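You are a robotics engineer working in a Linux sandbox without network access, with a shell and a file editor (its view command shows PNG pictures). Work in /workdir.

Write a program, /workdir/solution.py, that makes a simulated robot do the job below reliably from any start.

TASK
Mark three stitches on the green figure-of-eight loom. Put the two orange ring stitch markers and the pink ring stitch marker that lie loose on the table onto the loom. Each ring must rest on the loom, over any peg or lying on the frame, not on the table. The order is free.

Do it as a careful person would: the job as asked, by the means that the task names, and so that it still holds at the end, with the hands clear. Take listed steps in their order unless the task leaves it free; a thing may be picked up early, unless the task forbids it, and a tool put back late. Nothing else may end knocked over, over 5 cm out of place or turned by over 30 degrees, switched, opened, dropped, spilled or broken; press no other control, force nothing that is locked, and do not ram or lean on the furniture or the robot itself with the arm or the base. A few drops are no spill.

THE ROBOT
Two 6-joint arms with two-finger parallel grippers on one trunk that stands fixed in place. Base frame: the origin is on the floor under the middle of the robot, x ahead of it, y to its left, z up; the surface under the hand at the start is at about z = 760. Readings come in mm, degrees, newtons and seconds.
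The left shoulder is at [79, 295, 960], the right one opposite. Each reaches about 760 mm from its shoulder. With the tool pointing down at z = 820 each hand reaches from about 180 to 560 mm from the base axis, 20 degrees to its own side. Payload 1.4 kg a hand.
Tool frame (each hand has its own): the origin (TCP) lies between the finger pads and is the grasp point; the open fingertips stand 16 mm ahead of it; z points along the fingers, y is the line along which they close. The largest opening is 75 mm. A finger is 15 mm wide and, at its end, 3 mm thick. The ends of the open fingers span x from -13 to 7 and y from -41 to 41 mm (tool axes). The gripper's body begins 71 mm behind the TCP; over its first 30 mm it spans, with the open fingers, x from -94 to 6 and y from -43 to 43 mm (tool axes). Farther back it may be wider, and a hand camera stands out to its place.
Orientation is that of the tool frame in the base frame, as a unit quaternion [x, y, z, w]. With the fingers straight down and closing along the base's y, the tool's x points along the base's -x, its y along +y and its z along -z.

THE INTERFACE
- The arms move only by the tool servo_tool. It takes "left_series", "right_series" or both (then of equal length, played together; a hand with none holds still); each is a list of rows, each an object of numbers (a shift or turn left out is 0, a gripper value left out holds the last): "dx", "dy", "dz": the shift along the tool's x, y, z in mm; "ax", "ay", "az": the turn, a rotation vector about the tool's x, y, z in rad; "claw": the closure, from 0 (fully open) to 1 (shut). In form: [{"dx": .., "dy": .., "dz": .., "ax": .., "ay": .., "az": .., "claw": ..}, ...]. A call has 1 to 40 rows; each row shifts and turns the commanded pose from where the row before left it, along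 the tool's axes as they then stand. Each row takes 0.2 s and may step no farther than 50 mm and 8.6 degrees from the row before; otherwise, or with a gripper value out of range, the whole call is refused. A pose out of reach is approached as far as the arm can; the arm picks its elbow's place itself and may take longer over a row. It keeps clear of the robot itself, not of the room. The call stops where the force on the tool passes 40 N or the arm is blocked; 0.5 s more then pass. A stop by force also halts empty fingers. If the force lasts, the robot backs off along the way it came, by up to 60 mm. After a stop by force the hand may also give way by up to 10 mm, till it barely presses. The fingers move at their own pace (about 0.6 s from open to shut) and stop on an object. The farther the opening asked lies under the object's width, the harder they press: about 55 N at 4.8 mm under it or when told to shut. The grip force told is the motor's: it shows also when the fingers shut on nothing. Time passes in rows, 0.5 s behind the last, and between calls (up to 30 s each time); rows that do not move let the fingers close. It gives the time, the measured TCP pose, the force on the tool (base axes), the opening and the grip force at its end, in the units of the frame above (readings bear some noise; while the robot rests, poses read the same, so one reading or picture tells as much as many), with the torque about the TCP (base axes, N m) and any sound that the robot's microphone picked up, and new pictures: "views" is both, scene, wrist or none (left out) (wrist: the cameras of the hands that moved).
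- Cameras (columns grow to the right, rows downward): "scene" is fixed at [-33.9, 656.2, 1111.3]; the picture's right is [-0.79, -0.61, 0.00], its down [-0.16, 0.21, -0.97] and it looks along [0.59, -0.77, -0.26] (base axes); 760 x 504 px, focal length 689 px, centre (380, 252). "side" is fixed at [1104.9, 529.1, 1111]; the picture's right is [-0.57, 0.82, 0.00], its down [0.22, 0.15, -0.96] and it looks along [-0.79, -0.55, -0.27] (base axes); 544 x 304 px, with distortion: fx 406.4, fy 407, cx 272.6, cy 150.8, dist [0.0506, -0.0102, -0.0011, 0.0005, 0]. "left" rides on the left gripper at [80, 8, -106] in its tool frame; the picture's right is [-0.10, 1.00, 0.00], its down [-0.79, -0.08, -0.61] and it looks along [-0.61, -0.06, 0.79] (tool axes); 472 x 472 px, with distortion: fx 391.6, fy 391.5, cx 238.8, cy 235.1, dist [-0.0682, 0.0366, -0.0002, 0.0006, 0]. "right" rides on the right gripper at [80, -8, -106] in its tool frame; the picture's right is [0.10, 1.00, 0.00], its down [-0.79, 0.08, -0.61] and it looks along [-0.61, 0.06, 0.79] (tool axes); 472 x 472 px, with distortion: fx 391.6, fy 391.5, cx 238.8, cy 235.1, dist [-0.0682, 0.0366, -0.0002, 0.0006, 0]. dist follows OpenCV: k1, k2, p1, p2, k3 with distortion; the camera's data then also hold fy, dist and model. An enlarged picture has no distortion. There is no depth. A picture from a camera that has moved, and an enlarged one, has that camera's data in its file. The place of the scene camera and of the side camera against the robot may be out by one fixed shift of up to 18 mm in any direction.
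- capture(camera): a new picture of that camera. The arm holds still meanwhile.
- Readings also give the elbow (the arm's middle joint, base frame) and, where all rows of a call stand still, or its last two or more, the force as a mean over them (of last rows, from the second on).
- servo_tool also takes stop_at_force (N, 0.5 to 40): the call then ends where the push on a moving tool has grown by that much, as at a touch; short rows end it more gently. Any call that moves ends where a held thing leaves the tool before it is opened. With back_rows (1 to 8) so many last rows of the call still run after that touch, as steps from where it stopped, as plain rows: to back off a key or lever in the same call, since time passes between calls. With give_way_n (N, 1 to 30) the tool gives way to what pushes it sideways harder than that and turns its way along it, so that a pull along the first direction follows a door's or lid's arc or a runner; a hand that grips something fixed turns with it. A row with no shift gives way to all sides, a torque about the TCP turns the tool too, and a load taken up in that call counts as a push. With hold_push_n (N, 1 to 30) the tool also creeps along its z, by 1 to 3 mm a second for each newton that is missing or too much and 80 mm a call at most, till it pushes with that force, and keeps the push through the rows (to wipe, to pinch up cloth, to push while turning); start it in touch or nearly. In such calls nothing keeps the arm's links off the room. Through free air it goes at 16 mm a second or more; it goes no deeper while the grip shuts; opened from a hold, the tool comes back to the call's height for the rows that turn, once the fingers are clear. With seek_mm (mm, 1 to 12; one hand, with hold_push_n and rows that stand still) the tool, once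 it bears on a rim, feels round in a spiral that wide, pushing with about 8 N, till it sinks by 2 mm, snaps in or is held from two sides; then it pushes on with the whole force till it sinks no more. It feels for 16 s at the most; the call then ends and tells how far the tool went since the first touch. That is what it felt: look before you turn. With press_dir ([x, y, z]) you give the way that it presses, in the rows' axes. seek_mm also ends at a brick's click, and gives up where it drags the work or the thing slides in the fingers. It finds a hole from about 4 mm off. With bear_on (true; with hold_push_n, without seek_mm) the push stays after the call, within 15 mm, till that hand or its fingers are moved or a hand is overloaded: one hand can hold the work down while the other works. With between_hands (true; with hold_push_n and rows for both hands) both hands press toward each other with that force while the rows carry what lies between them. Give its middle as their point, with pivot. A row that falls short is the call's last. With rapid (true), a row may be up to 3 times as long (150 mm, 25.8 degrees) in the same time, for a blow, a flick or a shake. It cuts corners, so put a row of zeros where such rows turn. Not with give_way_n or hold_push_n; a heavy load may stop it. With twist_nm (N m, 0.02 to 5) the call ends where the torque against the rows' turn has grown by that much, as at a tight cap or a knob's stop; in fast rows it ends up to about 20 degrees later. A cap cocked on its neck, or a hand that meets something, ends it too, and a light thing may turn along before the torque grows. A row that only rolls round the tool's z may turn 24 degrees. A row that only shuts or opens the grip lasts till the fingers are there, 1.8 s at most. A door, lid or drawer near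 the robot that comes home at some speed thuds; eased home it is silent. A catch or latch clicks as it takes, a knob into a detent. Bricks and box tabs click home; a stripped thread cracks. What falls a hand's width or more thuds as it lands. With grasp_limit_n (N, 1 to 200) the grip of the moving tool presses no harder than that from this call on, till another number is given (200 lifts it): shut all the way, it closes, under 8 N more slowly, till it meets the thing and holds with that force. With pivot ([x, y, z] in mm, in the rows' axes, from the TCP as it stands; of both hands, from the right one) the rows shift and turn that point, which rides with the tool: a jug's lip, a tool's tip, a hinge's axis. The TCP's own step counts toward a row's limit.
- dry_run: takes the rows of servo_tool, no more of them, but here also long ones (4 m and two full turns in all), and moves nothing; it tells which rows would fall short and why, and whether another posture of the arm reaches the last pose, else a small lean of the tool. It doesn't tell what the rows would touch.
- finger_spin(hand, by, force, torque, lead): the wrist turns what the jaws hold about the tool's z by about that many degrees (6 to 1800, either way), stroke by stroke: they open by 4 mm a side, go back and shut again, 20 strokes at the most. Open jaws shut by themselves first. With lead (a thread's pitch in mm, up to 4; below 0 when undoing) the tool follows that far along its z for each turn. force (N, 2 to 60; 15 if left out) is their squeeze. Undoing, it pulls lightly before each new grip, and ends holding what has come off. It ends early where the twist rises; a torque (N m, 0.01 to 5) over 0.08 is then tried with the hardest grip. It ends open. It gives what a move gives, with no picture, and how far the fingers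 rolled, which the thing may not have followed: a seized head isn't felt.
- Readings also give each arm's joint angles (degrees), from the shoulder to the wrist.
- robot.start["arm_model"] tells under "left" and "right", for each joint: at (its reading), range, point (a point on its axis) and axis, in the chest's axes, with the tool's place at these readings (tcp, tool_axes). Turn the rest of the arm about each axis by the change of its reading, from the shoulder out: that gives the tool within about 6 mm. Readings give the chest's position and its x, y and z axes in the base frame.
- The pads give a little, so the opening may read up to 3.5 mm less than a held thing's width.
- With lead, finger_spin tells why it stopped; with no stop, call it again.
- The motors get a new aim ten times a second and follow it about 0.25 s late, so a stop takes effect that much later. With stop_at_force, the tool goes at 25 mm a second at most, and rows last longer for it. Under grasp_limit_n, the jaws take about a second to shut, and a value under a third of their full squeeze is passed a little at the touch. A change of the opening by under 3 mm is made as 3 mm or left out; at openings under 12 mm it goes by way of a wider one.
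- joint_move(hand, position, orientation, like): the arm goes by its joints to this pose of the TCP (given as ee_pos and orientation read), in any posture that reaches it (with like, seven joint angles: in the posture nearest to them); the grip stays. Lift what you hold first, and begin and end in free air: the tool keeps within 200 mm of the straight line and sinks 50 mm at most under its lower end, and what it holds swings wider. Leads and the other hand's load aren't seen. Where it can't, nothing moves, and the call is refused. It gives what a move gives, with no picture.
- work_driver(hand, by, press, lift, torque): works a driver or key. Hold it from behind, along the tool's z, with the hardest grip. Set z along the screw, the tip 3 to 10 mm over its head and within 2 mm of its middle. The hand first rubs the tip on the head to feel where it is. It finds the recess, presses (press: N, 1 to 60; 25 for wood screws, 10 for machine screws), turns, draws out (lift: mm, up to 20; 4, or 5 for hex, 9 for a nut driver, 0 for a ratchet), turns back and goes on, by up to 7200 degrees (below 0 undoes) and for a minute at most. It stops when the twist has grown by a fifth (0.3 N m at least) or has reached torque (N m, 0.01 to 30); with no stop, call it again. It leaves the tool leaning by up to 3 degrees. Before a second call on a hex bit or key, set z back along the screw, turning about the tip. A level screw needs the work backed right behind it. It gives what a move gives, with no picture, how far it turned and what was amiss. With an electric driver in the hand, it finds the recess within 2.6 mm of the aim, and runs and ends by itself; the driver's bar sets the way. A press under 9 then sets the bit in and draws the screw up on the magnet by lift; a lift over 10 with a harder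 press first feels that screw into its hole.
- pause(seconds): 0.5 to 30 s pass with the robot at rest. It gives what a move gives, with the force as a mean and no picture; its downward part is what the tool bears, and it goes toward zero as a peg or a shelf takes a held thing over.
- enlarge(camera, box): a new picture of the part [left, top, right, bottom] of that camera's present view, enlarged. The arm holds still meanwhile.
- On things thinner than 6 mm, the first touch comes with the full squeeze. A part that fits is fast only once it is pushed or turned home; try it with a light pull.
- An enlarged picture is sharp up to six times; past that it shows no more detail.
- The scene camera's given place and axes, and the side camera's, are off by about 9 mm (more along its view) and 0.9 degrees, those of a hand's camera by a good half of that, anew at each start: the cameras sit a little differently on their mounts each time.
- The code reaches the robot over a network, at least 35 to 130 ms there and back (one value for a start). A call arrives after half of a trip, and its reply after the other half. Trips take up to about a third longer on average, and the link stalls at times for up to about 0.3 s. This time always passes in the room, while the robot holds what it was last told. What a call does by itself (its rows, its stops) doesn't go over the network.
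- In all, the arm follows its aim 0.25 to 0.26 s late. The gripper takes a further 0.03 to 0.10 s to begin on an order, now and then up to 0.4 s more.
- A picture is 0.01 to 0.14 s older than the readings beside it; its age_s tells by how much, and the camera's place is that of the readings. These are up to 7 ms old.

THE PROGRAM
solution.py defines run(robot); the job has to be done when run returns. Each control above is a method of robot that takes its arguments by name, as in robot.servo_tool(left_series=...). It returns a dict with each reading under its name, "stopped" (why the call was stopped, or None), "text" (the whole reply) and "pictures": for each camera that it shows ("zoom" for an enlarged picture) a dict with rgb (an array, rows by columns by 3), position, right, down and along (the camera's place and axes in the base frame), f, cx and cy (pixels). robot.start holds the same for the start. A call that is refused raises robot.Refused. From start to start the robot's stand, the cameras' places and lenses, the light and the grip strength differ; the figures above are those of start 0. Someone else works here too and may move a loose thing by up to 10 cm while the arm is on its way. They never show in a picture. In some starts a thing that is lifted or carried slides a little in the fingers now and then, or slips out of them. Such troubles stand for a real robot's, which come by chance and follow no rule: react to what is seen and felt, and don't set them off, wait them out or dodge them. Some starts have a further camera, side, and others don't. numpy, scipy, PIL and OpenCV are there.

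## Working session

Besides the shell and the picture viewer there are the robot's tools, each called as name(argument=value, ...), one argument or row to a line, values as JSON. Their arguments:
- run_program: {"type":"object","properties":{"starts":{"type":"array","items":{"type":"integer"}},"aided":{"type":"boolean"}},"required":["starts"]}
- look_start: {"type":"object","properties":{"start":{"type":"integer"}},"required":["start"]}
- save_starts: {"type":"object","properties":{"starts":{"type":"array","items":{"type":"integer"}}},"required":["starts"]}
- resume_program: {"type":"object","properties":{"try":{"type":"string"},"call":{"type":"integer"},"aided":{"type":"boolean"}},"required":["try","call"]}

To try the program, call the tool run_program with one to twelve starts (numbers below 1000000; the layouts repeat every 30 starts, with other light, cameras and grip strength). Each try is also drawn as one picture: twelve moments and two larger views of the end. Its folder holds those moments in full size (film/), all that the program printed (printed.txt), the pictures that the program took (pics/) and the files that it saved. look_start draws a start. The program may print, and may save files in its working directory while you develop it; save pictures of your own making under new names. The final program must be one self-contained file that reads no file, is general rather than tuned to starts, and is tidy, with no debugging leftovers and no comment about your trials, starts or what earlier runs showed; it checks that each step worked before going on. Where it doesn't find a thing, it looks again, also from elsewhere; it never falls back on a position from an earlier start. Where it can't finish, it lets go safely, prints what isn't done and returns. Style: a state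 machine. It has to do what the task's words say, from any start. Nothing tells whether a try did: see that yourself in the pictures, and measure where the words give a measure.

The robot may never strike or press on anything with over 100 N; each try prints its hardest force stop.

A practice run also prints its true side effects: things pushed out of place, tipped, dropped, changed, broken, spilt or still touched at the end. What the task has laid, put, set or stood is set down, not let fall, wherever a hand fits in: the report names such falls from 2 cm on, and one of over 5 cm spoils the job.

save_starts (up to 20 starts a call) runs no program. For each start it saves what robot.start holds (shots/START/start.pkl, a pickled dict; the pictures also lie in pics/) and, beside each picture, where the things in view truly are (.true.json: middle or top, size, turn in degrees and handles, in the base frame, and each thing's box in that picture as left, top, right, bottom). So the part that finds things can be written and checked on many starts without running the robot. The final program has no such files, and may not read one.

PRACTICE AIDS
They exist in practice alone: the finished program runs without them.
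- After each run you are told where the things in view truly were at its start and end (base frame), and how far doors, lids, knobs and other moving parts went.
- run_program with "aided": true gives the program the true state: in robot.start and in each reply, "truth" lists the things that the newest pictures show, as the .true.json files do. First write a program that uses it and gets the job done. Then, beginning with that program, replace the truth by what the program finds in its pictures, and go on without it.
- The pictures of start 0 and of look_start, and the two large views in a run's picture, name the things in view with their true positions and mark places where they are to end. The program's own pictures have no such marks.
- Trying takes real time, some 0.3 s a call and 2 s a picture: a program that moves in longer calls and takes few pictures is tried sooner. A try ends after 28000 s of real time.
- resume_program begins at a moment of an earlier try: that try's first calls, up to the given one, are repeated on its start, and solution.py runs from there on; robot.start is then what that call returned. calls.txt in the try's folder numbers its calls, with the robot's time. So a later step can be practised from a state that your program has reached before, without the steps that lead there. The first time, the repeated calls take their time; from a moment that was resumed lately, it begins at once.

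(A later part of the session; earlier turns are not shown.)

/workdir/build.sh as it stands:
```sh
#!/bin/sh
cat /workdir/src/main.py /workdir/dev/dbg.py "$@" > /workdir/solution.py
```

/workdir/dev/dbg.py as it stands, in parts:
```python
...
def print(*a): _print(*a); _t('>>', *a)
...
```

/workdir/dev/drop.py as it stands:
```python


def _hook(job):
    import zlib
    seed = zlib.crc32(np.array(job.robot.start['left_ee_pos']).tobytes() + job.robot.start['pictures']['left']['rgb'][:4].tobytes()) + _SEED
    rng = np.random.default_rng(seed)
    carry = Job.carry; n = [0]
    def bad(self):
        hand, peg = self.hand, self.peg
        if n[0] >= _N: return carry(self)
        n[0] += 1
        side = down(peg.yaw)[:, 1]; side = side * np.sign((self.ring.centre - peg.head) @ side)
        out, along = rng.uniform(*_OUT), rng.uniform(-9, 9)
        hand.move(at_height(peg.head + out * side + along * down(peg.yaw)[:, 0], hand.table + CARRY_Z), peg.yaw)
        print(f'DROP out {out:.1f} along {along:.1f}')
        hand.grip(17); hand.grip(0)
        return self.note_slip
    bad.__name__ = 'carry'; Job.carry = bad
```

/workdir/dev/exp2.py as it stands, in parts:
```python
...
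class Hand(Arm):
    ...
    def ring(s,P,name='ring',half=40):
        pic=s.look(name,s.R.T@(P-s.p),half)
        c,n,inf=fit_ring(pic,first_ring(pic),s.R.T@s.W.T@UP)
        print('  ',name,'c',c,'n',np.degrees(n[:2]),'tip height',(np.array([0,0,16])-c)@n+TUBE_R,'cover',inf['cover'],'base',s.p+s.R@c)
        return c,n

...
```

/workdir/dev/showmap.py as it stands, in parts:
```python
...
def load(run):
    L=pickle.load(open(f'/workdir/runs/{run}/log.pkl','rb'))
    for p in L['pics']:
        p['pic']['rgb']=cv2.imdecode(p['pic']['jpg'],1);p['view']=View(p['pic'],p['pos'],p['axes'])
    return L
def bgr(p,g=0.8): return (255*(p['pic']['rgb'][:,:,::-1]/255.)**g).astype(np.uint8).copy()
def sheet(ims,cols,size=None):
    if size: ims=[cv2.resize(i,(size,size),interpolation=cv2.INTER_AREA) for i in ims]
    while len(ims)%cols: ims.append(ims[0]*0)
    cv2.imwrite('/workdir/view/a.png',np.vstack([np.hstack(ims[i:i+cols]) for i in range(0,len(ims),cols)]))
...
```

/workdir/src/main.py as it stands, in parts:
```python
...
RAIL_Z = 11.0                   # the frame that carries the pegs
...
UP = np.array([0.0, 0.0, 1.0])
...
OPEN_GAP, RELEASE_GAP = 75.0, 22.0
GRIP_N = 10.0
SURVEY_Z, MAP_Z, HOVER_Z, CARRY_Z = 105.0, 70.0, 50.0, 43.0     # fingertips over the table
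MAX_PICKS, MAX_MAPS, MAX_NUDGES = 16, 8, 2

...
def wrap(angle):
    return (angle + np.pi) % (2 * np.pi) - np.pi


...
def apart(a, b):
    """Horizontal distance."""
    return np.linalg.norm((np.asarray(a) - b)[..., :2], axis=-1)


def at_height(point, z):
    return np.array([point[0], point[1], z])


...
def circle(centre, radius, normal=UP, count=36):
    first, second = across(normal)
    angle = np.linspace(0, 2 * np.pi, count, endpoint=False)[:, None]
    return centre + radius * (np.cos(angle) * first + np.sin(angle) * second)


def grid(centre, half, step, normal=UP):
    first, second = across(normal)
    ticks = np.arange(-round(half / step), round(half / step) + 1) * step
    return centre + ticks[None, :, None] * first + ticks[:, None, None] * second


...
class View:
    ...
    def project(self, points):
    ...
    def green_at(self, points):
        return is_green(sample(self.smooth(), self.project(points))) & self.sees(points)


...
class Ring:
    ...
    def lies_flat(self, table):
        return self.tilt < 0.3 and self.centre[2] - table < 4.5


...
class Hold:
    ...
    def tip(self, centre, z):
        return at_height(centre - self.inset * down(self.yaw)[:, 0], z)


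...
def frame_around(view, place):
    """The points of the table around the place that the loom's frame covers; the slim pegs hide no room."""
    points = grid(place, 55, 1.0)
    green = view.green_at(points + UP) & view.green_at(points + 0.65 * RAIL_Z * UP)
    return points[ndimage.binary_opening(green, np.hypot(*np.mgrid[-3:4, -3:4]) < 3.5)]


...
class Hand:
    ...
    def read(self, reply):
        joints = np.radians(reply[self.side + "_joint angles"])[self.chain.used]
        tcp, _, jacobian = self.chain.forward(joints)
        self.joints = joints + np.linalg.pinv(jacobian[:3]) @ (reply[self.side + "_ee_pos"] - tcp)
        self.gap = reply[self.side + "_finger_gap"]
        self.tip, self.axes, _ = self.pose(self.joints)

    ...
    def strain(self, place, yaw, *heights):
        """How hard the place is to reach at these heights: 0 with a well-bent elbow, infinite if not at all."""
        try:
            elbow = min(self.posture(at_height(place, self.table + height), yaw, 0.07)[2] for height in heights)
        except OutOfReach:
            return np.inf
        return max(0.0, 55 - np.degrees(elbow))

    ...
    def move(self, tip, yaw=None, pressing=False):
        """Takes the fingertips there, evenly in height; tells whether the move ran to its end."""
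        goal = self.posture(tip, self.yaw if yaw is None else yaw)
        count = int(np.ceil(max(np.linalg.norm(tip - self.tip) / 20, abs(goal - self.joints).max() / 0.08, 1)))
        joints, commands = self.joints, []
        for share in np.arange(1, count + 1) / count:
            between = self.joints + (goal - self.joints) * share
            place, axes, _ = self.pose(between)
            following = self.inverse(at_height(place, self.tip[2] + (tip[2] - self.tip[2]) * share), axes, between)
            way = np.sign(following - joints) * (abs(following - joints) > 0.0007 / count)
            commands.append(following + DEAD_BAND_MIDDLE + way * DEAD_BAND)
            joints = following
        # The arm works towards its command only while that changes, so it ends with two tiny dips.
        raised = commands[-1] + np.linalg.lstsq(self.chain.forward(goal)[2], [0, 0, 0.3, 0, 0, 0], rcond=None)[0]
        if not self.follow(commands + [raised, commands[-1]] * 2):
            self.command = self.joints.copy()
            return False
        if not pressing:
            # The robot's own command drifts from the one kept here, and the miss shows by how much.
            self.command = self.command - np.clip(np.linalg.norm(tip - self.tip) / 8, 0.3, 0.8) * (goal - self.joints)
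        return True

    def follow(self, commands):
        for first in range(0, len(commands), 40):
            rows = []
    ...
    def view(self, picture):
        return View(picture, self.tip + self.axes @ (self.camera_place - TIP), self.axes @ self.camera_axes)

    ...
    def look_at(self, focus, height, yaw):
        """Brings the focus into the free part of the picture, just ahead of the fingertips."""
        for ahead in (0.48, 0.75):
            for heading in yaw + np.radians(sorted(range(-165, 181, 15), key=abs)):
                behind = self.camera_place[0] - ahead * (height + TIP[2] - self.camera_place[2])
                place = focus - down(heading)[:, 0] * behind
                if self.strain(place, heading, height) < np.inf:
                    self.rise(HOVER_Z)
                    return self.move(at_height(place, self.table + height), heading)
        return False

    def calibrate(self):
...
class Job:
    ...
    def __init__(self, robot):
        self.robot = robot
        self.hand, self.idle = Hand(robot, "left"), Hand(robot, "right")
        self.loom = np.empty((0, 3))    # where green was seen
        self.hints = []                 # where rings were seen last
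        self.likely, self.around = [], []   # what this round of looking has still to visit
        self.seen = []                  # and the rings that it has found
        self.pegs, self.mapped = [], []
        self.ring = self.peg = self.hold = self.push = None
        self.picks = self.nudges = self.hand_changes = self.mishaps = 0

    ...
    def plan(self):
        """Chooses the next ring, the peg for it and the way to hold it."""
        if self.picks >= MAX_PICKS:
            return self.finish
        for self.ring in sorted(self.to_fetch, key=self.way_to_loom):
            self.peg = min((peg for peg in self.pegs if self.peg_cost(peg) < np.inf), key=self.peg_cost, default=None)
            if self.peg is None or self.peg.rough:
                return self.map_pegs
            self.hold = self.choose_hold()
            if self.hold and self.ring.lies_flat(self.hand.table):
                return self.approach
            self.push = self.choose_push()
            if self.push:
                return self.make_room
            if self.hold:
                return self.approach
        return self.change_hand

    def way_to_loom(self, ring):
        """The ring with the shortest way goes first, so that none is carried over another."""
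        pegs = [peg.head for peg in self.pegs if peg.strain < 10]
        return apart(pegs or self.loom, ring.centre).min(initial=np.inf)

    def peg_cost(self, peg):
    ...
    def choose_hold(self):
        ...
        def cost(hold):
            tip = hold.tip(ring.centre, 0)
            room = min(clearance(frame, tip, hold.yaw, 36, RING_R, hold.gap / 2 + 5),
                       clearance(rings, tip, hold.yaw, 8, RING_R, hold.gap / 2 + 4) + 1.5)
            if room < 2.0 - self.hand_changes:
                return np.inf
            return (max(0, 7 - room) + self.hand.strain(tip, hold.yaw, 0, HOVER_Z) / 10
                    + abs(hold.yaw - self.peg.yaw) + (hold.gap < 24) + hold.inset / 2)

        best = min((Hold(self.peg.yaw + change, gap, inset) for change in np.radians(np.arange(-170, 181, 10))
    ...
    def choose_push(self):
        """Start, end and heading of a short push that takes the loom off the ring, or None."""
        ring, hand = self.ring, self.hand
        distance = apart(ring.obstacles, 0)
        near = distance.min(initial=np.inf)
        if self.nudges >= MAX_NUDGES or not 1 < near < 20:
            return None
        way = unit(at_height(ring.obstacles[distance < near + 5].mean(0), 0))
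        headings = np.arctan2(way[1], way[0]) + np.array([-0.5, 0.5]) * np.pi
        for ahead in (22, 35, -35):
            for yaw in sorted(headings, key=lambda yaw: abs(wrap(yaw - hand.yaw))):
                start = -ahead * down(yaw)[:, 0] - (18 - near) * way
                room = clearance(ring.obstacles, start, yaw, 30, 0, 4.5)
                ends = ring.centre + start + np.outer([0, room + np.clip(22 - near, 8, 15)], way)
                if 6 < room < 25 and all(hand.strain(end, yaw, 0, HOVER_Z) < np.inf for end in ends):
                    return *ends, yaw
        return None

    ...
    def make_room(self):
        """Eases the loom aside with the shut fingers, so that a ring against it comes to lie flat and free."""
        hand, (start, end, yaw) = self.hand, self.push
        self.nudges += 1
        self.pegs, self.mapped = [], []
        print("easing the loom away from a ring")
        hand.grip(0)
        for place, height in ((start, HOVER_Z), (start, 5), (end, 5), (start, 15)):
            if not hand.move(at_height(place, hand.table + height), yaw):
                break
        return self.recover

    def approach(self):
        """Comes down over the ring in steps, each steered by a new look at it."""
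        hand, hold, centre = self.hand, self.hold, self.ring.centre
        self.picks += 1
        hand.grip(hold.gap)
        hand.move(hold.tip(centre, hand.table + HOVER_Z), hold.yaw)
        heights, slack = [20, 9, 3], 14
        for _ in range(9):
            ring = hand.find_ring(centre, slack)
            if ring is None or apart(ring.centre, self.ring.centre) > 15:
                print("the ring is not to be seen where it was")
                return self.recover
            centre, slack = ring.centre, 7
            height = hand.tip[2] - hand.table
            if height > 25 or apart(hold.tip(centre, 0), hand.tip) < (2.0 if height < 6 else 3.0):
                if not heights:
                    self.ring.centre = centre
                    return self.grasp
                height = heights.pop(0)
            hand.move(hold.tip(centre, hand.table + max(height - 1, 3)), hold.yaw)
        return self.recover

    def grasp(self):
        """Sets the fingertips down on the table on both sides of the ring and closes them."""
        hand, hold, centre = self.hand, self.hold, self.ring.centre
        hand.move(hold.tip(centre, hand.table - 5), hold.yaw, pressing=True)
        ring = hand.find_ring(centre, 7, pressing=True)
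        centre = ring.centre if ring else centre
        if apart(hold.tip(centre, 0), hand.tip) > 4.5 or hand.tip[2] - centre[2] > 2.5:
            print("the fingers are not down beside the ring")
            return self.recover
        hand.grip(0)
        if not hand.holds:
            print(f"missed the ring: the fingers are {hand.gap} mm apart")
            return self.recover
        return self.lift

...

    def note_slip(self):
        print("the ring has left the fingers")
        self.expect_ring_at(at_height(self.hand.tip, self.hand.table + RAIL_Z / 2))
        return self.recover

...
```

run_program(
  starts=[15,13],
  aided=true,
)

```text
start 15: the program ran to its end; ended at 398 s after 399 calls; force stops 0; side effects: loom is still touched; ring stitch marker was let fall 3 cm into its place; picture: runs/018_start15/film.png
truly, at the start (base frame, mm): ring stitch marker middle [421.0, 117.0, 761.0], turned -135.0 degrees; serpentine knitting loom middle [491.0, 7.0, 777.0], turned -155.0 degrees; ring stitch marker middle [357.0, 53.0, 761.0], turned -135.0 degrees; ring stitch marker middle [389.0, 85.0, 761.0], turned -135.0 degrees; coil stitch marker middle [392.0, 20.0, 772.0], turned -155.0 degrees; oval stitch marker middle [369.0, -274.0, 761.0], turned -138.0 degrees; coil stitch marker middle [369.0, -275.0, 761.0], turned -135.0 degrees
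truly, at the end (base frame, mm): ring stitch marker middle [378.0, 6.0, 790.0], turned -140.0 degrees; serpentine knitting loom middle [495.0, 2.0, 777.0], turned -154.0 degrees; ring stitch marker middle [387.0, 24.0, 765.0], turned 37.0 degrees; ring stitch marker middle [336.0, -26.0, 772.0], turned 135.0 degrees; coil stitch marker middle [395.0, 13.0, 772.0], turned -154.0 degrees
0 on the loom, 3 to fetch
DROP out 13.1 along 0.3
the ring has left the fingers
0 on the loom, 3 to fetch
easing the loom away from a ring
0 on the loom, 3 to fetch
DROP out 14.3 along -1.6
the ring has left the fingers
0 on the loom, 3 to fetch
easing the loom away from a ring
0 on the loom, 3 to fetch
DROP out 13.5 along -4.8
the ring has left the fingers
0 on the loom, 3 to fetch
DROP out 4.5 along -2.4
the ring has left the fingers
1 on the loom, 2 to fetch
changing to the right hand
1 on the loom, 2 to fetch
orange ring set down over a peg
1 on the loom, 1 to fetch
the ring is not to be seen where it was
1 on the loom, 1 to fetch
the ring is not to be seen where it was
1 on the loom, 1 to fetch
the ring is not to be seen where it was
1 on the loom, 1 to fetch
changing to the left hand
2 on the loom, 1 to fetch
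changing to the right hand
2 on the loom, 1 to fetch
the fingers are not down beside the ring
recover failed: Refused('row 1 steps farther than a row can; nothing moved')
recover failed: Refused('row 1 steps farther than a row can; nothing moved')
recover failed: Refused('row 1 steps farther than a row can; nothing moved')
recover failed: Refused('row 1 steps farther than a row can; nothing moved')
recover failed: Refused('row 1 steps farther than a row can; nothing moved')
recover failed: Refused('row 1 steps farther than a row can; nothing moved')
recover failed: Refused('row 1 steps farther than a row can; nothing moved')
recover failed: Refused('row 1 steps farther than a row can; nothing moved')
not done: 1 pink ring marker(s) not on the loom
finish failed: Refused('row 1 steps farther than a row can; nothing moved')
calls 390 pics 237 t 397.2

start 13: the program ran to its end; ended at 542 s after 473 calls; force stops 0; side effects: none; picture: runs/018_start13/film.png
truly, at the start (base frame, mm): ring stitch marker middle [421.0, 46.0, 761.0], turned -135.0 degrees; serpentine knitting loom middle [491.0, -64.0, 777.0], turned -155.0 degrees; ring stitch marker middle [357.0, -18.0, 761.0], turned -135.0 degrees; ring stitch marker middle [389.0, 14.0, 761.0], turned -135.0 degrees; coil stitch marker middle [392.0, -51.0, 772.0], turned -155.0 degrees; ring stitch marker middle [325.0, -375.0, 761.0], turned -135.0 degrees; knitted swatch middle [305.0, -535.0, 765.0], its own corners [[298.0, -395.0, 765.0], [168.0, -528.0, 765.0], [309.0, -666.0, 765.0], [439.0, -533.0, 765.0]], 100% lying open
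truly, at the end (base frame, mm): ring stitch marker middle [340.0, -107.0, 772.0], turned 173.0 degrees; serpentine knitting loom middle [497.0, -74.0, 777.0], turned -153.0 degrees; ring stitch marker middle [317.0, -133.0, 772.0], turned 117.0 degrees; ring stitch marker middle [366.0, -72.0, 766.0], turned -158.0 degrees; ring stitch marker middle [325.0, -375.0, 761.0], turned -135.0 degrees; coil stitch marker middle [369.0, -345.0, 761.0], turned -135.0 degrees; oval stitch marker middle [368.0, -345.0, 761.0], turned -138.0 degrees; knitted swatch middle [305.0, -535.0, 765.0], its own corners [[298.0, -395.0, 765.0], [168.0, -528.0, 765.0], [309.0, -666.0, 765.0], [439.0, -533.0, 765.0]], 100% lying open; spot key middle [521.0, -561.0, 773.0], slid to -0.0 (shut 0.0, open 1.0); lamp key middle [541.0, -552.0, 773.0], slid to -0.0 (shut 0.0, open 1.0); lamp remote middle [545.0, -549.0, 766.0], turned -155.0 degrees; coil stitch marker middle [397.0, -65.0, 772.0], turned -153.0 degrees; yarn scale middle [152.0, -697.0, 769.0], turned -135.0 degrees
truly, parts that move: spot key slides from 0 (shut) to 1 (open) mm: -0 at the start, -0 to -0 on the way, -0 at the end; lamp key slides from 0 (shut) to 1 (open) mm: -0 at the start, -0 to -0 on the way, -0 at the end
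0 on the loom, 3 to fetch
DROP out 8.2 along -7.4
the ring has left the fingers
0 on the loom, 3 to fetch
easing the loom away from a ring
0 on the loom, 3 to fetch
DROP out 6.3 along -3.2
the ring has left the fingers
0 on the loom, 3 to fetch
easing the loom away from a ring
0 on the loom, 3 to fetch
DROP out 12.4 along 2.9
the ring has left the fingers
0 on the loom, 3 to fetch
DROP out 4.7 along -2.6
the ring has left the fingers
0 on the loom, 3 to fetch
changing to the right hand
0 on the loom, 3 to fetch
the ring is not to be seen where it was
0 on the loom, 3 to fetch
the ring is not to be seen where it was
0 on the loom, 3 to fetch
the ring is not to be seen where it was
0 on the loom, 3 to fetch
the ring is not to be seen where it was
0 on the loom, 3 to fetch
the ring is not to be seen where it was
0 on the loom, 3 to fetch
the ring is not to be seen where it was
0 on the loom, 3 to fetch
missed the ring: the fingers are 1.7 mm apart
0 on the loom, 3 to fetch
the ring is not to be seen where it was
0 on the loom, 3 to fetch
the ring is not to be seen where it was
0 on the loom, 3 to fetch
orange ring set down over a peg
1 on the loom, 2 to fetch
pink ring set down over a peg
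2 on the loom, 1 to fetch
changing to the left hand
2 on the loom, 1 to fetch
changing to the right hand
2 on the loom, 1 to fetch
the ring is not to be seen where it was
2 on the loom, 1 to fetch
not done: 1 orange ring marker(s) not on the loom
calls 473 pics 257 t 542.0
```

```bash
cd /workdir && grep -B22 -m1 "recover failed" runs/018_start15/trace.txt | sed -E 's/array|np\.[A-Za-z_0-9]*//g; s/ \[\(\[.*//; s/  +/ /g' | cut -c1-200; for r in 018_start15 018_start13; do echo; grep -A8 "^make_room" runs/$r/trace.txt | grep -E "move" | sed -E 's/  +/ /g' | cut -c1-130| head -5;  grep -E "ring \[|>> (eas|DROP)" runs/$r/trace.txt | grep -B3 -A3 "easing" | sed -E 's/rel \[[^]]*\] //; s/  +/ /g' | cut -c1-140 | grep -E "76[0-9], [0-9]+\]|easing" | grep -vE "\[(421|389)"; done
```

```text
plan call 369 table 763.4 lean [-0.31 2.61 0. ]
 plan: [381. 33.94 769.01] None None []
map_pegs call 369 table 763.4 lean [-0.31 2.61 0. ]
 move t=379.7 r to [352.04 -30.1 833.42] yaw -17 elb 88 err [ 1.14 -0.7 0.95] tilt [0.4 0.12] F [2.9, 3.1, -0.3] gap 74.9 
 heads [[328.0, -79.0], [320.0, -94.0], [400.0, -4.0], [337.0, -64.0], [360.0, 2.0], [348.0, -50.0], [385.0, -14.0], [323.0, -35.0], [334.0, -22.0], [415.0, 4.0], [347.0, -9.0], [358.0, -37.0], [313.0
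plan call 379 table 763.4 lean [-0.31 2.61 0. ]
 plan: [381. 33.94 769.01] (([370.74, -25.11, 795.42]), 39, 0, ) (39, 24, 0)
approach call 379 table 763.4 lean [-0.31 2.61 0. ]
 grip 24 -> 23.0 0.1
 move t=389.8 r to [381. 33.94 813.42] yaw 39 elb 51 err [ 0.46 -0.29 0.04] tilt [-0.04 -0.05] F [-4.5, -5.8, 0.0] gap 23.0 
 #232 ring [384.63 34.38 769.77] rel [-2.98 -1.41 43.7 ] n [-4.68 38.23] cover 1.00+0.00 pink green 0.00 0.22 [387, 24, 765, 42]
 move t=391.6 r to [384.63 34.38 782.42] yaw 39 elb 52 err [ 0.72 0.05 16.65] tilt [0.32 0.29] F [2.0, 2.0, 8.0] gap 22.8 
 #233 ring [386.47 33.53 768.88] rel [-0.08 -1.42 30.19] n [-5.15 37.95] cover 0.99+0.00 pink green 0.00 0.21 [387, 24, 765, 42]
 move t=393.5 r to [386.47 33.53 771.42] yaw 39 elb 53 err [-0.98 1.11 26.35] tilt [0.48 0.33] F [3.2, 4.8, 15.1] gap 22.8 
 #234 ring [386.71 33.8 767.44] rel [-0.11 -1.39 30.34] n [-5. 37.9] cover 0.97+0.00 pink green 0.00 0.21 [387, 24, 765, 42]
 move t=395.3 r to [386.71 33.8 766.42] yaw 39 elb 53 err [-1.71 1.05 29.65] tilt [0.09 0.34] F [-4.3, -4.3, 22.0] gap 22.8 
 #235 ring [386.22 34.12 765.49] rel [-0.34 -1.45 30.58] n [-4.76 38.05] cover 0.96+0.00 pink green 0.00 0.21 [387, 24, 765, 42]
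grasp call 388 table 763.4 lean [-0.31 2.61 0. ]
 move t=397.2 r to [386.22 34.12 758.42] yaw 39 elb 51 err [-2.27 0.05 33.75] tilt [-0.48 -0.4 ] F [-3.2, -0.5, 31.3] gap 22.8 
 #236 ring [384.87 33.15 761.96] rel [-0.4 -1.37 30.21] n [-4.67 37.82] cover 1.00+0.00 pink green 0.00 0.21 [387, 24, 765, 42]
>> the fingers are not down beside the ring
recover call 390 table 763.4 lean [-0.31 2.61 0. ]
>> recover failed: Refused('row 1 steps farther than a row can; nothing moved')

 move t=53.7 l to [385.39 42.44 809.09] yaw 25 elb 82 err [-1.11 -0.12 -0.91] tilt [-0.06 0.05] F [-3.9, 2.2, 0.5] gap 0.0 
 move t=55.7 l to [385.39 42.44 764.09] yaw 24 elb 85 err [0.62 0.45 1.09] tilt [ 0.07 -0.05] F [-1.6, 0.1, 2.0] gap 0.0 
 move t=57.5 l to [394.57 22.35 764.09] yaw 25 elb 78 err [-2.66 3.19 -0.81] tilt [-0.68 0.5 ] F [-4.7, 3.8, -0.4] gap 0.0 
 move t=59.2 l to [385.39 42.44 774.09] yaw 25 elb 84 err [ 1.23 -1.69 -0.91] tilt [ 0.46 -0.19] F [3.5, -2.9, -0.9] gap 0.0 
 move t=105.9 l to [392.71 44.21 809.55] yaw 51 elb 86 err [-1.03 -0.19 -1.68] tilt [-0.43 0.06] F [-1.1, -0.1, 1.2] gap 0.0 
 #24 ring [367.37 28.32 760.91] n [-0.12 0.06] cover 1.00+0.00 pink green 0.00 0.00 [369, 30, 761, 180]
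>> easing the loom away from a ring
 #28 ring [368.07 28.59 761.16] n [-0.46 -0.4 ] cover 1.00+0.00 pink green 0.00 0.00 [369, 30, 761, 180]
 #46 ring [384.39 22.67 765.74] n [ 27.63 -30.25] cover 1.00+0.00 pink green 0.19 0.37 [386, 25, 766, 53]
>> easing the loom away from a ring
 #50 ring [383.36 20.54 765.79] n [ 36.91 -27.34] cover 1.00+0.00 pink green 0.00 0.27 [387, 24, 765, 45]

 move t=53.5 l to [386.63 -31.11 812.1 ] yaw 28 elb 66 err [-1.16 0.74 -0.48] tilt [-0.12 0.11] F [-4.1, 3.9, 0.6] gap 0.5 
 move t=55.4 l to [386.63 -31.11 767.1 ] yaw 28 elb 69 err [ 0.48 -1.37 0.81] tilt [0.05 0.07] F [-0.3, -0.4, 1.3] gap 0.5 
 move t=57.4 l to [398.43 -53.42 767.1 ] yaw 28 elb 58 err [-1.92 3.5 1.6 ] tilt [-0.67 0.67] F [-5.3, 6.1, 1.0] gap 0.5 
 move t=59.3 l to [386.63 -31.11 777.1 ] yaw 28 elb 70 err [ 0.27 -2.04 -1.79] tilt [ 0.37 -0.2 ] F [4.3, -5.0, -0.8] gap 0.5 
 move t=112.3 l to [345.26 -58.82 812.6 ] yaw -165 elb 82 err [-0.7 -0.33 0.13] tilt [-0.15 -0.22] F [-0.6, 2.0, 1.7] gap 0.0 
>> easing the loom away from a ring
 #48 ring [369.41 -64.13 767.6 ] n [ 18.76 -33.78] cover 1.00+0.00 pink green 0.17 0.38 [372, -56, 766, 58]
>> easing the loom away from a ring
 #52 ring [369.77 -68.46 767.35] n [ -0.71 -43.13] cover 1.00+0.00 pink green 0.00 0.28 [373, -59, 765, 48]
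```

```bash
cd /workdir && cat > dev/t4.py <<'E'
import sys;sys.path.insert(0,'/workdir/dev')
from showmap import *
L=load(sys.argv[1]);ims=[]
for f in L['fits']:
    if f['got'] and f['i'] in map(int,sys.argv[2:]):
        i=f['i']
        while 'dist' not in L['pics'][i]['pic']: i-=1
        p=L['pics'][i];v=p['view'];c=f['got']['centre']
        pts=frame_around(v,at_height(c,p['table']));print(i,f['i'],c.round(1),p['table'],len(pts),apart(pts,c).min(initial=999))
        im=cv2.resize(bgr(p),None,fx=3,fy=3)
        for q in v.project(pts+UP*4)[::2]: cv2.circle(im,tuple((3*q+1).astype(int)),1,(255,0,0),-1)
        x,y=(3*v.project(c)).astype(int).clip(280,1416-280);ims.append(im[y-280:y+280,x-280:x+280])
sheet(ims,len(ims),400)
E
grep -B14 "^plan call 369" runs/018_start15/trace.txt | grep "pink" | cut -c1-150; python dev/t4.py 018_start15 $(grep -B30 "^plan call 369" runs/018_start15/trace.txt | grep "pink" | sed -E 's/ *#([0-9]+).*/\1/') 24 46
```

```text
   #213 ring [381.    33.94 769.01] rel [-31.18  38.63  99.29] n [ 12.13 -42.66] cover 0.96+0.00 pink green 0.00 0.29 [387, 24, 765, 42]
22 24 [367.4  28.3 760.9] 759.9801175839195 1260 11.704699910719626
43 46 [384.4  22.7 765.7] 759.6905025217332 1818 12.0
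212 213 [381.   33.9 769. ] 763.4245601253699 2902 7.0
```

View /workdir/view/a.png

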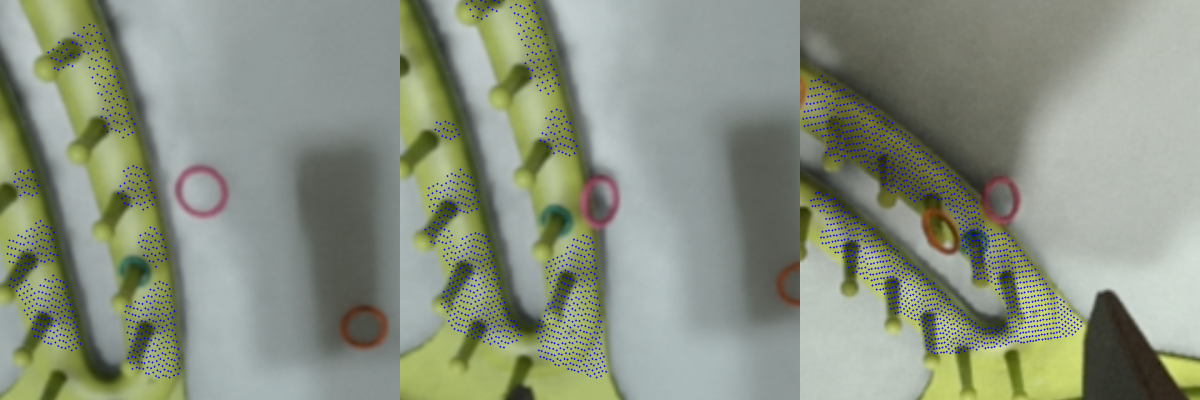

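```bash
cd /workdir && python - <<'E'
s=open('src/main.py').read()
def rep(a,b,n=1):
    global s
    assert s.count(a)==n,(s.count(a),a)
    s=s.replace(a,b)
rep('''    points = grid(place, 55, 1.0)
    green = view.green_at(points + UP) & view.green_at(points + 0.65 * RAIL_Z * UP)
    return points[ndimage.binary_opening(green, np.hypot(*np.mgrid[-3:4, -3:4]) < 3.5)]
''','''    points, disc = grid(place, 58, 1.0), np.hypot(*np.mgrid[-3:4, -3:4]) < 3.5
    foot, top = (ndimage.binary_closing(view.green_at(points + z * UP), disc) for z in (1.0, 0.65 * RAIL_Z))
    return points[ndimage.binary_opening(foot & top, disc)]
''')
rep('''        """Takes the fingertips there, evenly in height; tells whether the move ran to its end."""
''','''        """Takes the fingertips there, evenly in height; tells whether they have come near."""
''')
rep('''        if not pressing:
            # The robot's own command drifts from the one kept here, and the miss shows by how much.
            self.command = self.command - np.clip(np.linalg.norm(tip - self.tip) / 8, 0.3, 0.8) * (goal - self.joints)
        return True

    def follow(self, commands):
''','''        miss = np.linalg.norm(tip - self.tip)
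        if not pressing and miss < 10:
            # The robot's own command drifts from the one kept here, and the miss shows by how much.
            self.command = self.command - np.clip(miss / 8, 0.3, 0.7) * (goal - self.joints)
        return miss < 7

    def follow(self, commands):
        """Sends the joint commands as steps of the tool; tells whether they ran to their end."""
        lead_in = np.linspace(self.command, commands[0], 2 + int(abs(commands[0] - self.command).max() / 0.09))
        commands = [*lead_in[1:-1], *commands]
''')
rep('''                    return self.move(at_height(place, self.table + height), heading)
''','''                    self.move(at_height(place, self.table + height), heading)
                    return True
''')
rep('''            if room < 2.0 - self.hand_changes:
                return np.inf
            return (max(0, 7 - room) + self.hand.strain(tip, hold.yaw, 0, HOVER_Z) / 10
                    + abs(hold.yaw - self.peg.yaw) + (hold.gap < 24) + hold.inset / 2)
''','''            if room < 1.5:
                return np.inf
            tried = sum(abs(wrap(hold.yaw - yaw)) < 0.3 for yaw in self.failed_at(ring))
            return (max(0, 7 - room) + self.hand.strain(tip, hold.yaw, 0, HOVER_Z) / 10
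                    + abs(hold.yaw - self.peg.yaw) + (hold.gap < 24) + hold.inset / 2 + 2 * tried)
''')
rep('''        for self.ring in sorted(self.to_fetch, key=self.way_to_loom):
''','''        for self.ring in sorted(self.to_fetch, key=self.ring_cost):
''')
rep('''            if self.hold and self.ring.lies_flat(self.hand.table):
''','''            if self.hold and self.ring.lies_flat(self.hand.table) and len(self.failed_at(self.ring)) < 2:
''')
rep('''    def way_to_loom(self, ring):
        """The ring with the shortest way goes first, so that none is carried over another."""
        pegs = [peg.head for peg in self.pegs if peg.strain < 10]
        return apart(pegs or self.loom, ring.centre).min(initial=np.inf)
''','''    def failed_at(self, ring):
        """The headings with which picking the ring up has failed."""
        return [yaw for place, yaw in self.failures if apart(place, ring.centre) < 12]

    def ring_cost(self, ring):
        """The ring with the shortest way goes first, so that none is carried over another."""
        pegs = [peg.head for peg in self.pegs if peg.strain < 10]
        return apart(pegs or self.loom, ring.centre).min(initial=500) + 60 * len(self.failed_at(ring))
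''')
rep('''        self.pegs, self.mapped = [], []
        self.ring =''','''        self.pegs, self.mapped = [], []     # free pegs, and the places searched for them
        self.failures = []              # place and heading of each pick that came to nothing
        self.ring =''')
rep('np.outer([0, room + np.clip(22 - near, 8, 15)], way)','np.outer([0, room + ARM_GIVE + np.clip(22 - near, 8, 15)], way)')
rep('''GRIP_N = 10.0
''','''GRIP_N = 10.0
ARM_GIVE = 6.0                  # what the soft joints take up of a push that slides the loom
''')
rep('''        for place, height in ((start, HOVER_Z), (start, 5), (end, 5), (start, 15)):
            if not hand.move(at_height(place, hand.table + height), yaw):
                break
        return self.recover
''','''        hand.move(at_height(start, hand.table + HOVER_Z), yaw)
        if hand.move(at_height(start, hand.table + 5), yaw):
            hand.move(at_height(end, hand.table + 5), yaw, pressing=True)
            hand.move(at_height(start, hand.table + 15), yaw)
        return self.recover
''')
rep('''                print("the ring is not to be seen where it was")
                return self.recover
''','''                return self.pick_failed("the ring is not to be seen where it was")
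''')
rep('''            hand.move(hold.tip(centre, hand.table + max(height - 1, 3)), hold.yaw)
        return self.recover
''','''            if not hand.move(hold.tip(centre, hand.table + max(height - 1, 3)), hold.yaw):
                return self.pick_failed("something is in the fingers' way")
        return self.pick_failed("the hand does not settle over the ring")
''')
rep('''            print("the fingers are not down beside the ring")
            return self.recover
''','''            return self.pick_failed("the fingers are not down beside the ring")
''')
rep('''            print(f"missed the ring: the fingers are {hand.gap} mm apart")
            return self.recover
''','''            return self.pick_failed(f"missed the ring: the fingers are {hand.gap} mm apart")
''')
rep('''    def note_slip(self):
''','''    def pick_failed(self, reason):
        print(reason)
        self.failures.append((self.ring.centre, self.hold.yaw))
        return self.recover

    def note_slip(self):
''')
open('src/main.py','w').write(s)
E
python dev/t4.py 018_start15 213 24 46
echo "_SEED=1; _N=4; _OUT=(4,16); MAX_NUDGES=5" > dev/p.py; ./build.sh dev/drop.py dev/p.py; python -c "import solution"
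```

```text
22 24 [367.4  28.3 760.9] 759.9801175839195 2386 11.661903789690601
43 46 [384.4  22.7 765.7] 759.6905025217332 3058 7.0
212 213 [381.   33.9 769. ] 763.4245601253699 3207 7.0
```

run_program(
  starts=[15,13],
  aided=true,
)

```text
start 15: the program ran to its end; ended at 370 s after 335 calls; force stops 0; side effects: none; picture: runs/019_start15/film.png
truly, at the start (base frame, mm): ring stitch marker middle [421.0, 117.0, 761.0], turned -135.0 degrees; serpentine knitting loom middle [491.0, 7.0, 777.0], turned -155.0 degrees; ring stitch marker middle [357.0, 53.0, 761.0], turned -135.0 degrees; ring stitch marker middle [389.0, 85.0, 761.0], turned -135.0 degrees; coil stitch marker middle [392.0, 20.0, 772.0], turned -155.0 degrees; oval stitch marker middle [369.0, -274.0, 761.0], turned -138.0 degrees; coil stitch marker middle [369.0, -275.0, 761.0], turned -135.0 degrees
truly, at the end (base frame, mm): ring stitch marker middle [382.0, -49.0, 772.0], turned -134.0 degrees; serpentine knitting loom middle [509.0, -27.0, 777.0], turned -147.0 degrees; ring stitch marker middle [395.0, -39.0, 772.0], turned -106.0 degrees; ring stitch marker middle [368.0, -61.0, 772.0], turned -135.0 degrees; knitted swatch middle [305.0, -464.0, 765.0], its own corners [[298.0, -324.0, 765.0], [168.0, -457.0, 765.0], [309.0, -596.0, 765.0], [439.0, -462.0, 765.0]], 100% lying open; ring stitch marker middle [325.0, -304.0, 761.0], turned -135.0 degrees; coil stitch marker middle [369.0, -275.0, 761.0], turned -135.0 degrees; oval stitch marker middle [369.0, -274.0, 761.0], turned -138.0 degrees; spot key middle [521.0, -490.0, 773.0], slid to -0.0 (shut 0.0, open 1.0); yarn scale middle [152.0, -626.0, 769.0], turned -135.0 degrees; lamp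 key middle [541.0, -481.0, 773.0], slid to -0.0 (shut 0.0, open 1.0); lamp remote middle [545.0, -478.0, 766.0], turned -154.0 degrees; yarn cake middle [315.0, -753.0, 788.0], turned 100.0 degrees; coil stitch marker middle [409.0, -28.0, 772.0], turned -147.0 degrees
truly, parts that move: spot key slides from 0 (shut) to 1 (open) mm: -0 at the start, -0 to -0 on the way, -0 at the end; lamp key slides from 0 (shut) to 1 (open) mm: -0 at the start, -0 to -0 on the way, -0 at the end
0 on the loom, 3 to fetch
DROP out 13.1 along 0.3
the ring has left the fingers
0 on the loom, 3 to fetch
easing the loom away from a ring
0 on the loom, 3 to fetch
DROP out 14.3 along -1.6
the ring has left the fingers
0 on the loom, 3 to fetch
easing the loom away from a ring
0 on the loom, 3 to fetch
DROP out 13.5 along -4.8
the ring has left the fingers
0 on the loom, 3 to fetch
easing the loom away from a ring
0 on the loom, 3 to fetch
easing the loom away from a ring
0 on the loom, 3 to fetch
DROP out 4.5 along -2.4
the ring has left the fingers
0 on the loom, 3 to fetch
easing the loom away from a ring
0 on the loom, 3 to fetch
pink ring set down over a peg
1 on the loom, 2 to fetch
orange ring set down over a peg
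2 on the loom, 1 to fetch
orange ring set down over a peg
3 on the loom, 0 to fetch
done: all three ring markers rest on the loom
calls 335 pics 160 t 370.2

start 13: the program ran to its end; ended at 395 s after 342 calls; force stops 0; side effects: none; picture: runs/019_start13/film.png
truly, at the start (base frame, mm): ring stitch marker middle [421.0, 46.0, 761.0], turned -135.0 degrees; serpentine knitting loom middle [491.0, -64.0, 777.0], turned -155.0 degrees; ring stitch marker middle [357.0, -18.0, 761.0], turned -135.0 degrees; ring stitch marker middle [389.0, 14.0, 761.0], turned -135.0 degrees; coil stitch marker middle [392.0, -51.0, 772.0], turned -155.0 degrees; ring stitch marker middle [325.0, -375.0, 761.0], turned -135.0 degrees; knitted swatch middle [305.0, -535.0, 765.0], its own corners [[298.0, -395.0, 765.0], [168.0, -528.0, 765.0], [309.0, -666.0, 765.0], [439.0, -533.0, 765.0]], 100% lying open
truly, at the end (base frame, mm): ring stitch marker middle [502.0, 17.0, 772.0], turned -132.0 degrees; serpentine knitting loom middle [511.0, -88.0, 777.0], turned -148.0 degrees; ring stitch marker middle [396.0, -96.0, 772.0], turned -101.0 degrees; ring stitch marker middle [499.0, -1.0, 772.0], turned -129.0 degrees; ring stitch marker middle [325.0, -375.0, 761.0], turned -135.0 degrees; coil stitch marker middle [369.0, -345.0, 761.0], turned -135.0 degrees; oval stitch marker middle [368.0, -345.0, 761.0], turned -138.0 degrees; knitted swatch middle [305.0, -535.0, 765.0], its own corners [[298.0, -395.0, 765.0], [168.0, -528.0, 765.0], [309.0, -666.0, 765.0], [439.0, -533.0, 765.0]], 100% lying open; spot key middle [521.0, -561.0, 773.0], slid to -0.0 (shut 0.0, open 1.0); lamp key middle [541.0, -552.0, 773.0], slid to -0.0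 (shut 0.0, open 1.0); coil stitch marker middle [411.0, -86.0, 772.0], turned -148.0 degrees; lamp remote middle [545.0, -549.0, 766.0], turned -155.0 degrees; yarn scale middle [152.0, -697.0, 769.0], turned -135.0 degrees
truly, parts that move: spot key slides from 0 (shut) to 1 (open) mm: -0 at the start, -0 to -0 on the way, -0 at the end; lamp key slides from 0 (shut) to 1 (open) mm: -0 at the start, -0 to -0 on the way, -0 at the end
0 on the loom, 3 to fetch
DROP out 8.2 along -7.4
the ring has left the fingers
0 on the loom, 3 to fetch
easing the loom away from a ring
0 on the loom, 3 to fetch
DROP out 6.3 along -3.2
the ring has left the fingers
0 on the loom, 3 to fetch
DROP out 12.4 along 2.9
the ring has left the fingers
0 on the loom, 3 to fetch
easing the loom away from a ring
0 on the loom, 3 to fetch
easing the loom away from a ring
0 on the loom, 3 to fetch
DROP out 4.7 along -2.6
the ring has left the fingers
0 on the loom, 3 to fetch
easing the loom away from a ring
0 on the loom, 3 to fetch
pink ring set down over a peg
1 on the loom, 2 to fetch
orange ring set down over a peg
2 on the loom, 1 to fetch
orange ring set down over a peg
3 on the loom, 0 to fetch
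done: all three ring markers rest on the loom
calls 342 pics 170 t 395.4
```

```bash
cd /workdir; for r in 019_start15 019_start13; do echo; grep -E "ring \[|>> (eas|DROP)" runs/$r/trace.txt | grep -B3 -A3 "easing" | sed -E 's/rel \[[^]]*\] //; s/  +/ /g' | cut -c1-140 | grep -E "pink|easing" ; done; grep "plan:" runs/019_start13/trace.txt | tail -5 | sed -E 's/array|np\.//g; s/  +/ /g' | cut -c1-520
```

```text
 #24 ring [364.16 26.9 761.3 ] n [-0.39 -0.34] cover 1.00+0.00 pink green 0.00 0.00 [367, 28, 761, 180]
>> easing the loom away from a ring
 #29 ring [365.15 26.69 761.13] n [-0.16 0.14] cover 1.00+0.00 pink green 0.00 0.00 [367, 28, 761, 180]
 #46 ring [361.07 15.19 761.29] n [-0.19 -0.2 ] cover 1.00+0.00 pink green 0.00 0.00 [364, 16, 761, 180]
>> easing the loom away from a ring
 #50 ring [361.46 14.36 760.87] n [-0.25 -0.43] cover 1.00+0.00 pink green 0.00 0.00 [364, 16, 761, 180]
 #68 ring [389.27 10.3 765.88] n [ 23.92 -31.96] cover 1.00+0.00 pink green 0.29 0.41 [391, 12, 766, 58]
>> easing the loom away from a ring
 #71 ring [389.58 7.15 760.54] n [ 0.08 -0.07] cover 1.00+0.00 pink green 0.00 0.09 [392, 9, 761, 0]
>> easing the loom away from a ring
 #82 ring [389.13 6.72 761.06] n [0.13 0.23] cover 1.00+0.00 pink green 0.00 0.00 [392, 9, 761, 0]
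 #99 ring [385.09 -10.5 760.8 ] n [-0.49 -0.63] cover 1.00+0.00 pink green 0.00 0.03 [388, -9, 761, 0]
>> easing the loom away from a ring
 #102 ring [385.33 -11.02 761.24] n [0.04 0.08] cover 1.00+0.00 pink green 0.00 0.00 [388, -9, 761, 0]

 #24 ring [370.55 -44.91 762.82] n [0.07 0.55] cover 1.00+0.00 pink green 0.00 0.00 [373, -37, 761, 180]
>> easing the loom away from a ring
 #28 ring [369.66 -45.9 763.07] n [0.13 0.26] cover 1.00+0.00 pink green 0.00 0.00 [373, -37, 761, 180]
 #58 ring [367.83 -67.78 767.85] n [ 17.55 -33.42] cover 0.99+0.00 pink green 0.21 0.39 [370, -60, 766, 59]
>> easing the loom away from a ring
 #60 ring [369.06 -70.02 763.17] n [0.18 0.09] cover 1.00+0.00 pink green 0.00 0.00 [372, -62, 761, 0]
>> easing the loom away from a ring
 #72 ring [369.31 -70.42 763.31] n [-0.47 -0.44] cover 1.00+0.00 pink green 0.00 0.00 [372, -62, 761, 0]
 #90 ring [ 344.99 -110.25 733.39] n [33.97 9.34] cover 0.56+0.00 pink green 0.00 0.00 [342, -100, 761, 0]
>> easing the loom away from a ring
 #95 ring [ 336.35 -114.21 764.47] n [ 0.55 -0.53] cover 1.00+0.00 pink green 0.00 0.00 [342, -100, 761, 0]
 plan: [420.12 36.69 763.96] (([ 328.34, -172.78, 795.69]), 52, 21, True_) (-142, 24, 0) []
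 plan: [420.12 36.69 763.96] None (-142, 24, 0) []
 plan: [420.12 36.69 763.96] (([508.72, 24.03, 795.08]), 61, 17, True_) (-142, 24, 0) [([509.0, 24.0], 194, True_)]
 plan: [420.12 36.69 763.96] (([501.86, 11.62, 795.08]), 69, 11, False_) (69, 24, 0) [([517.0, 42.0], 139, False_), ([496.0, -5.0], 92, False_), ([550.0, 82.0], 197, True_), ([502.0, 12.0], 90, False_), ([508.0, 27.0], 113, False_), ([538.0, 71.0], 187, True_)]
 plan: [386.67 5.01 763.33] (([496.45, -5.49, 795.08]), 72, 12, False_) (72, 24, 0) [([517.0, 42.0], 156, False_), ([496.0, -5.0], 154, False_), ([508.0, 27.0], 178, False_)]
```

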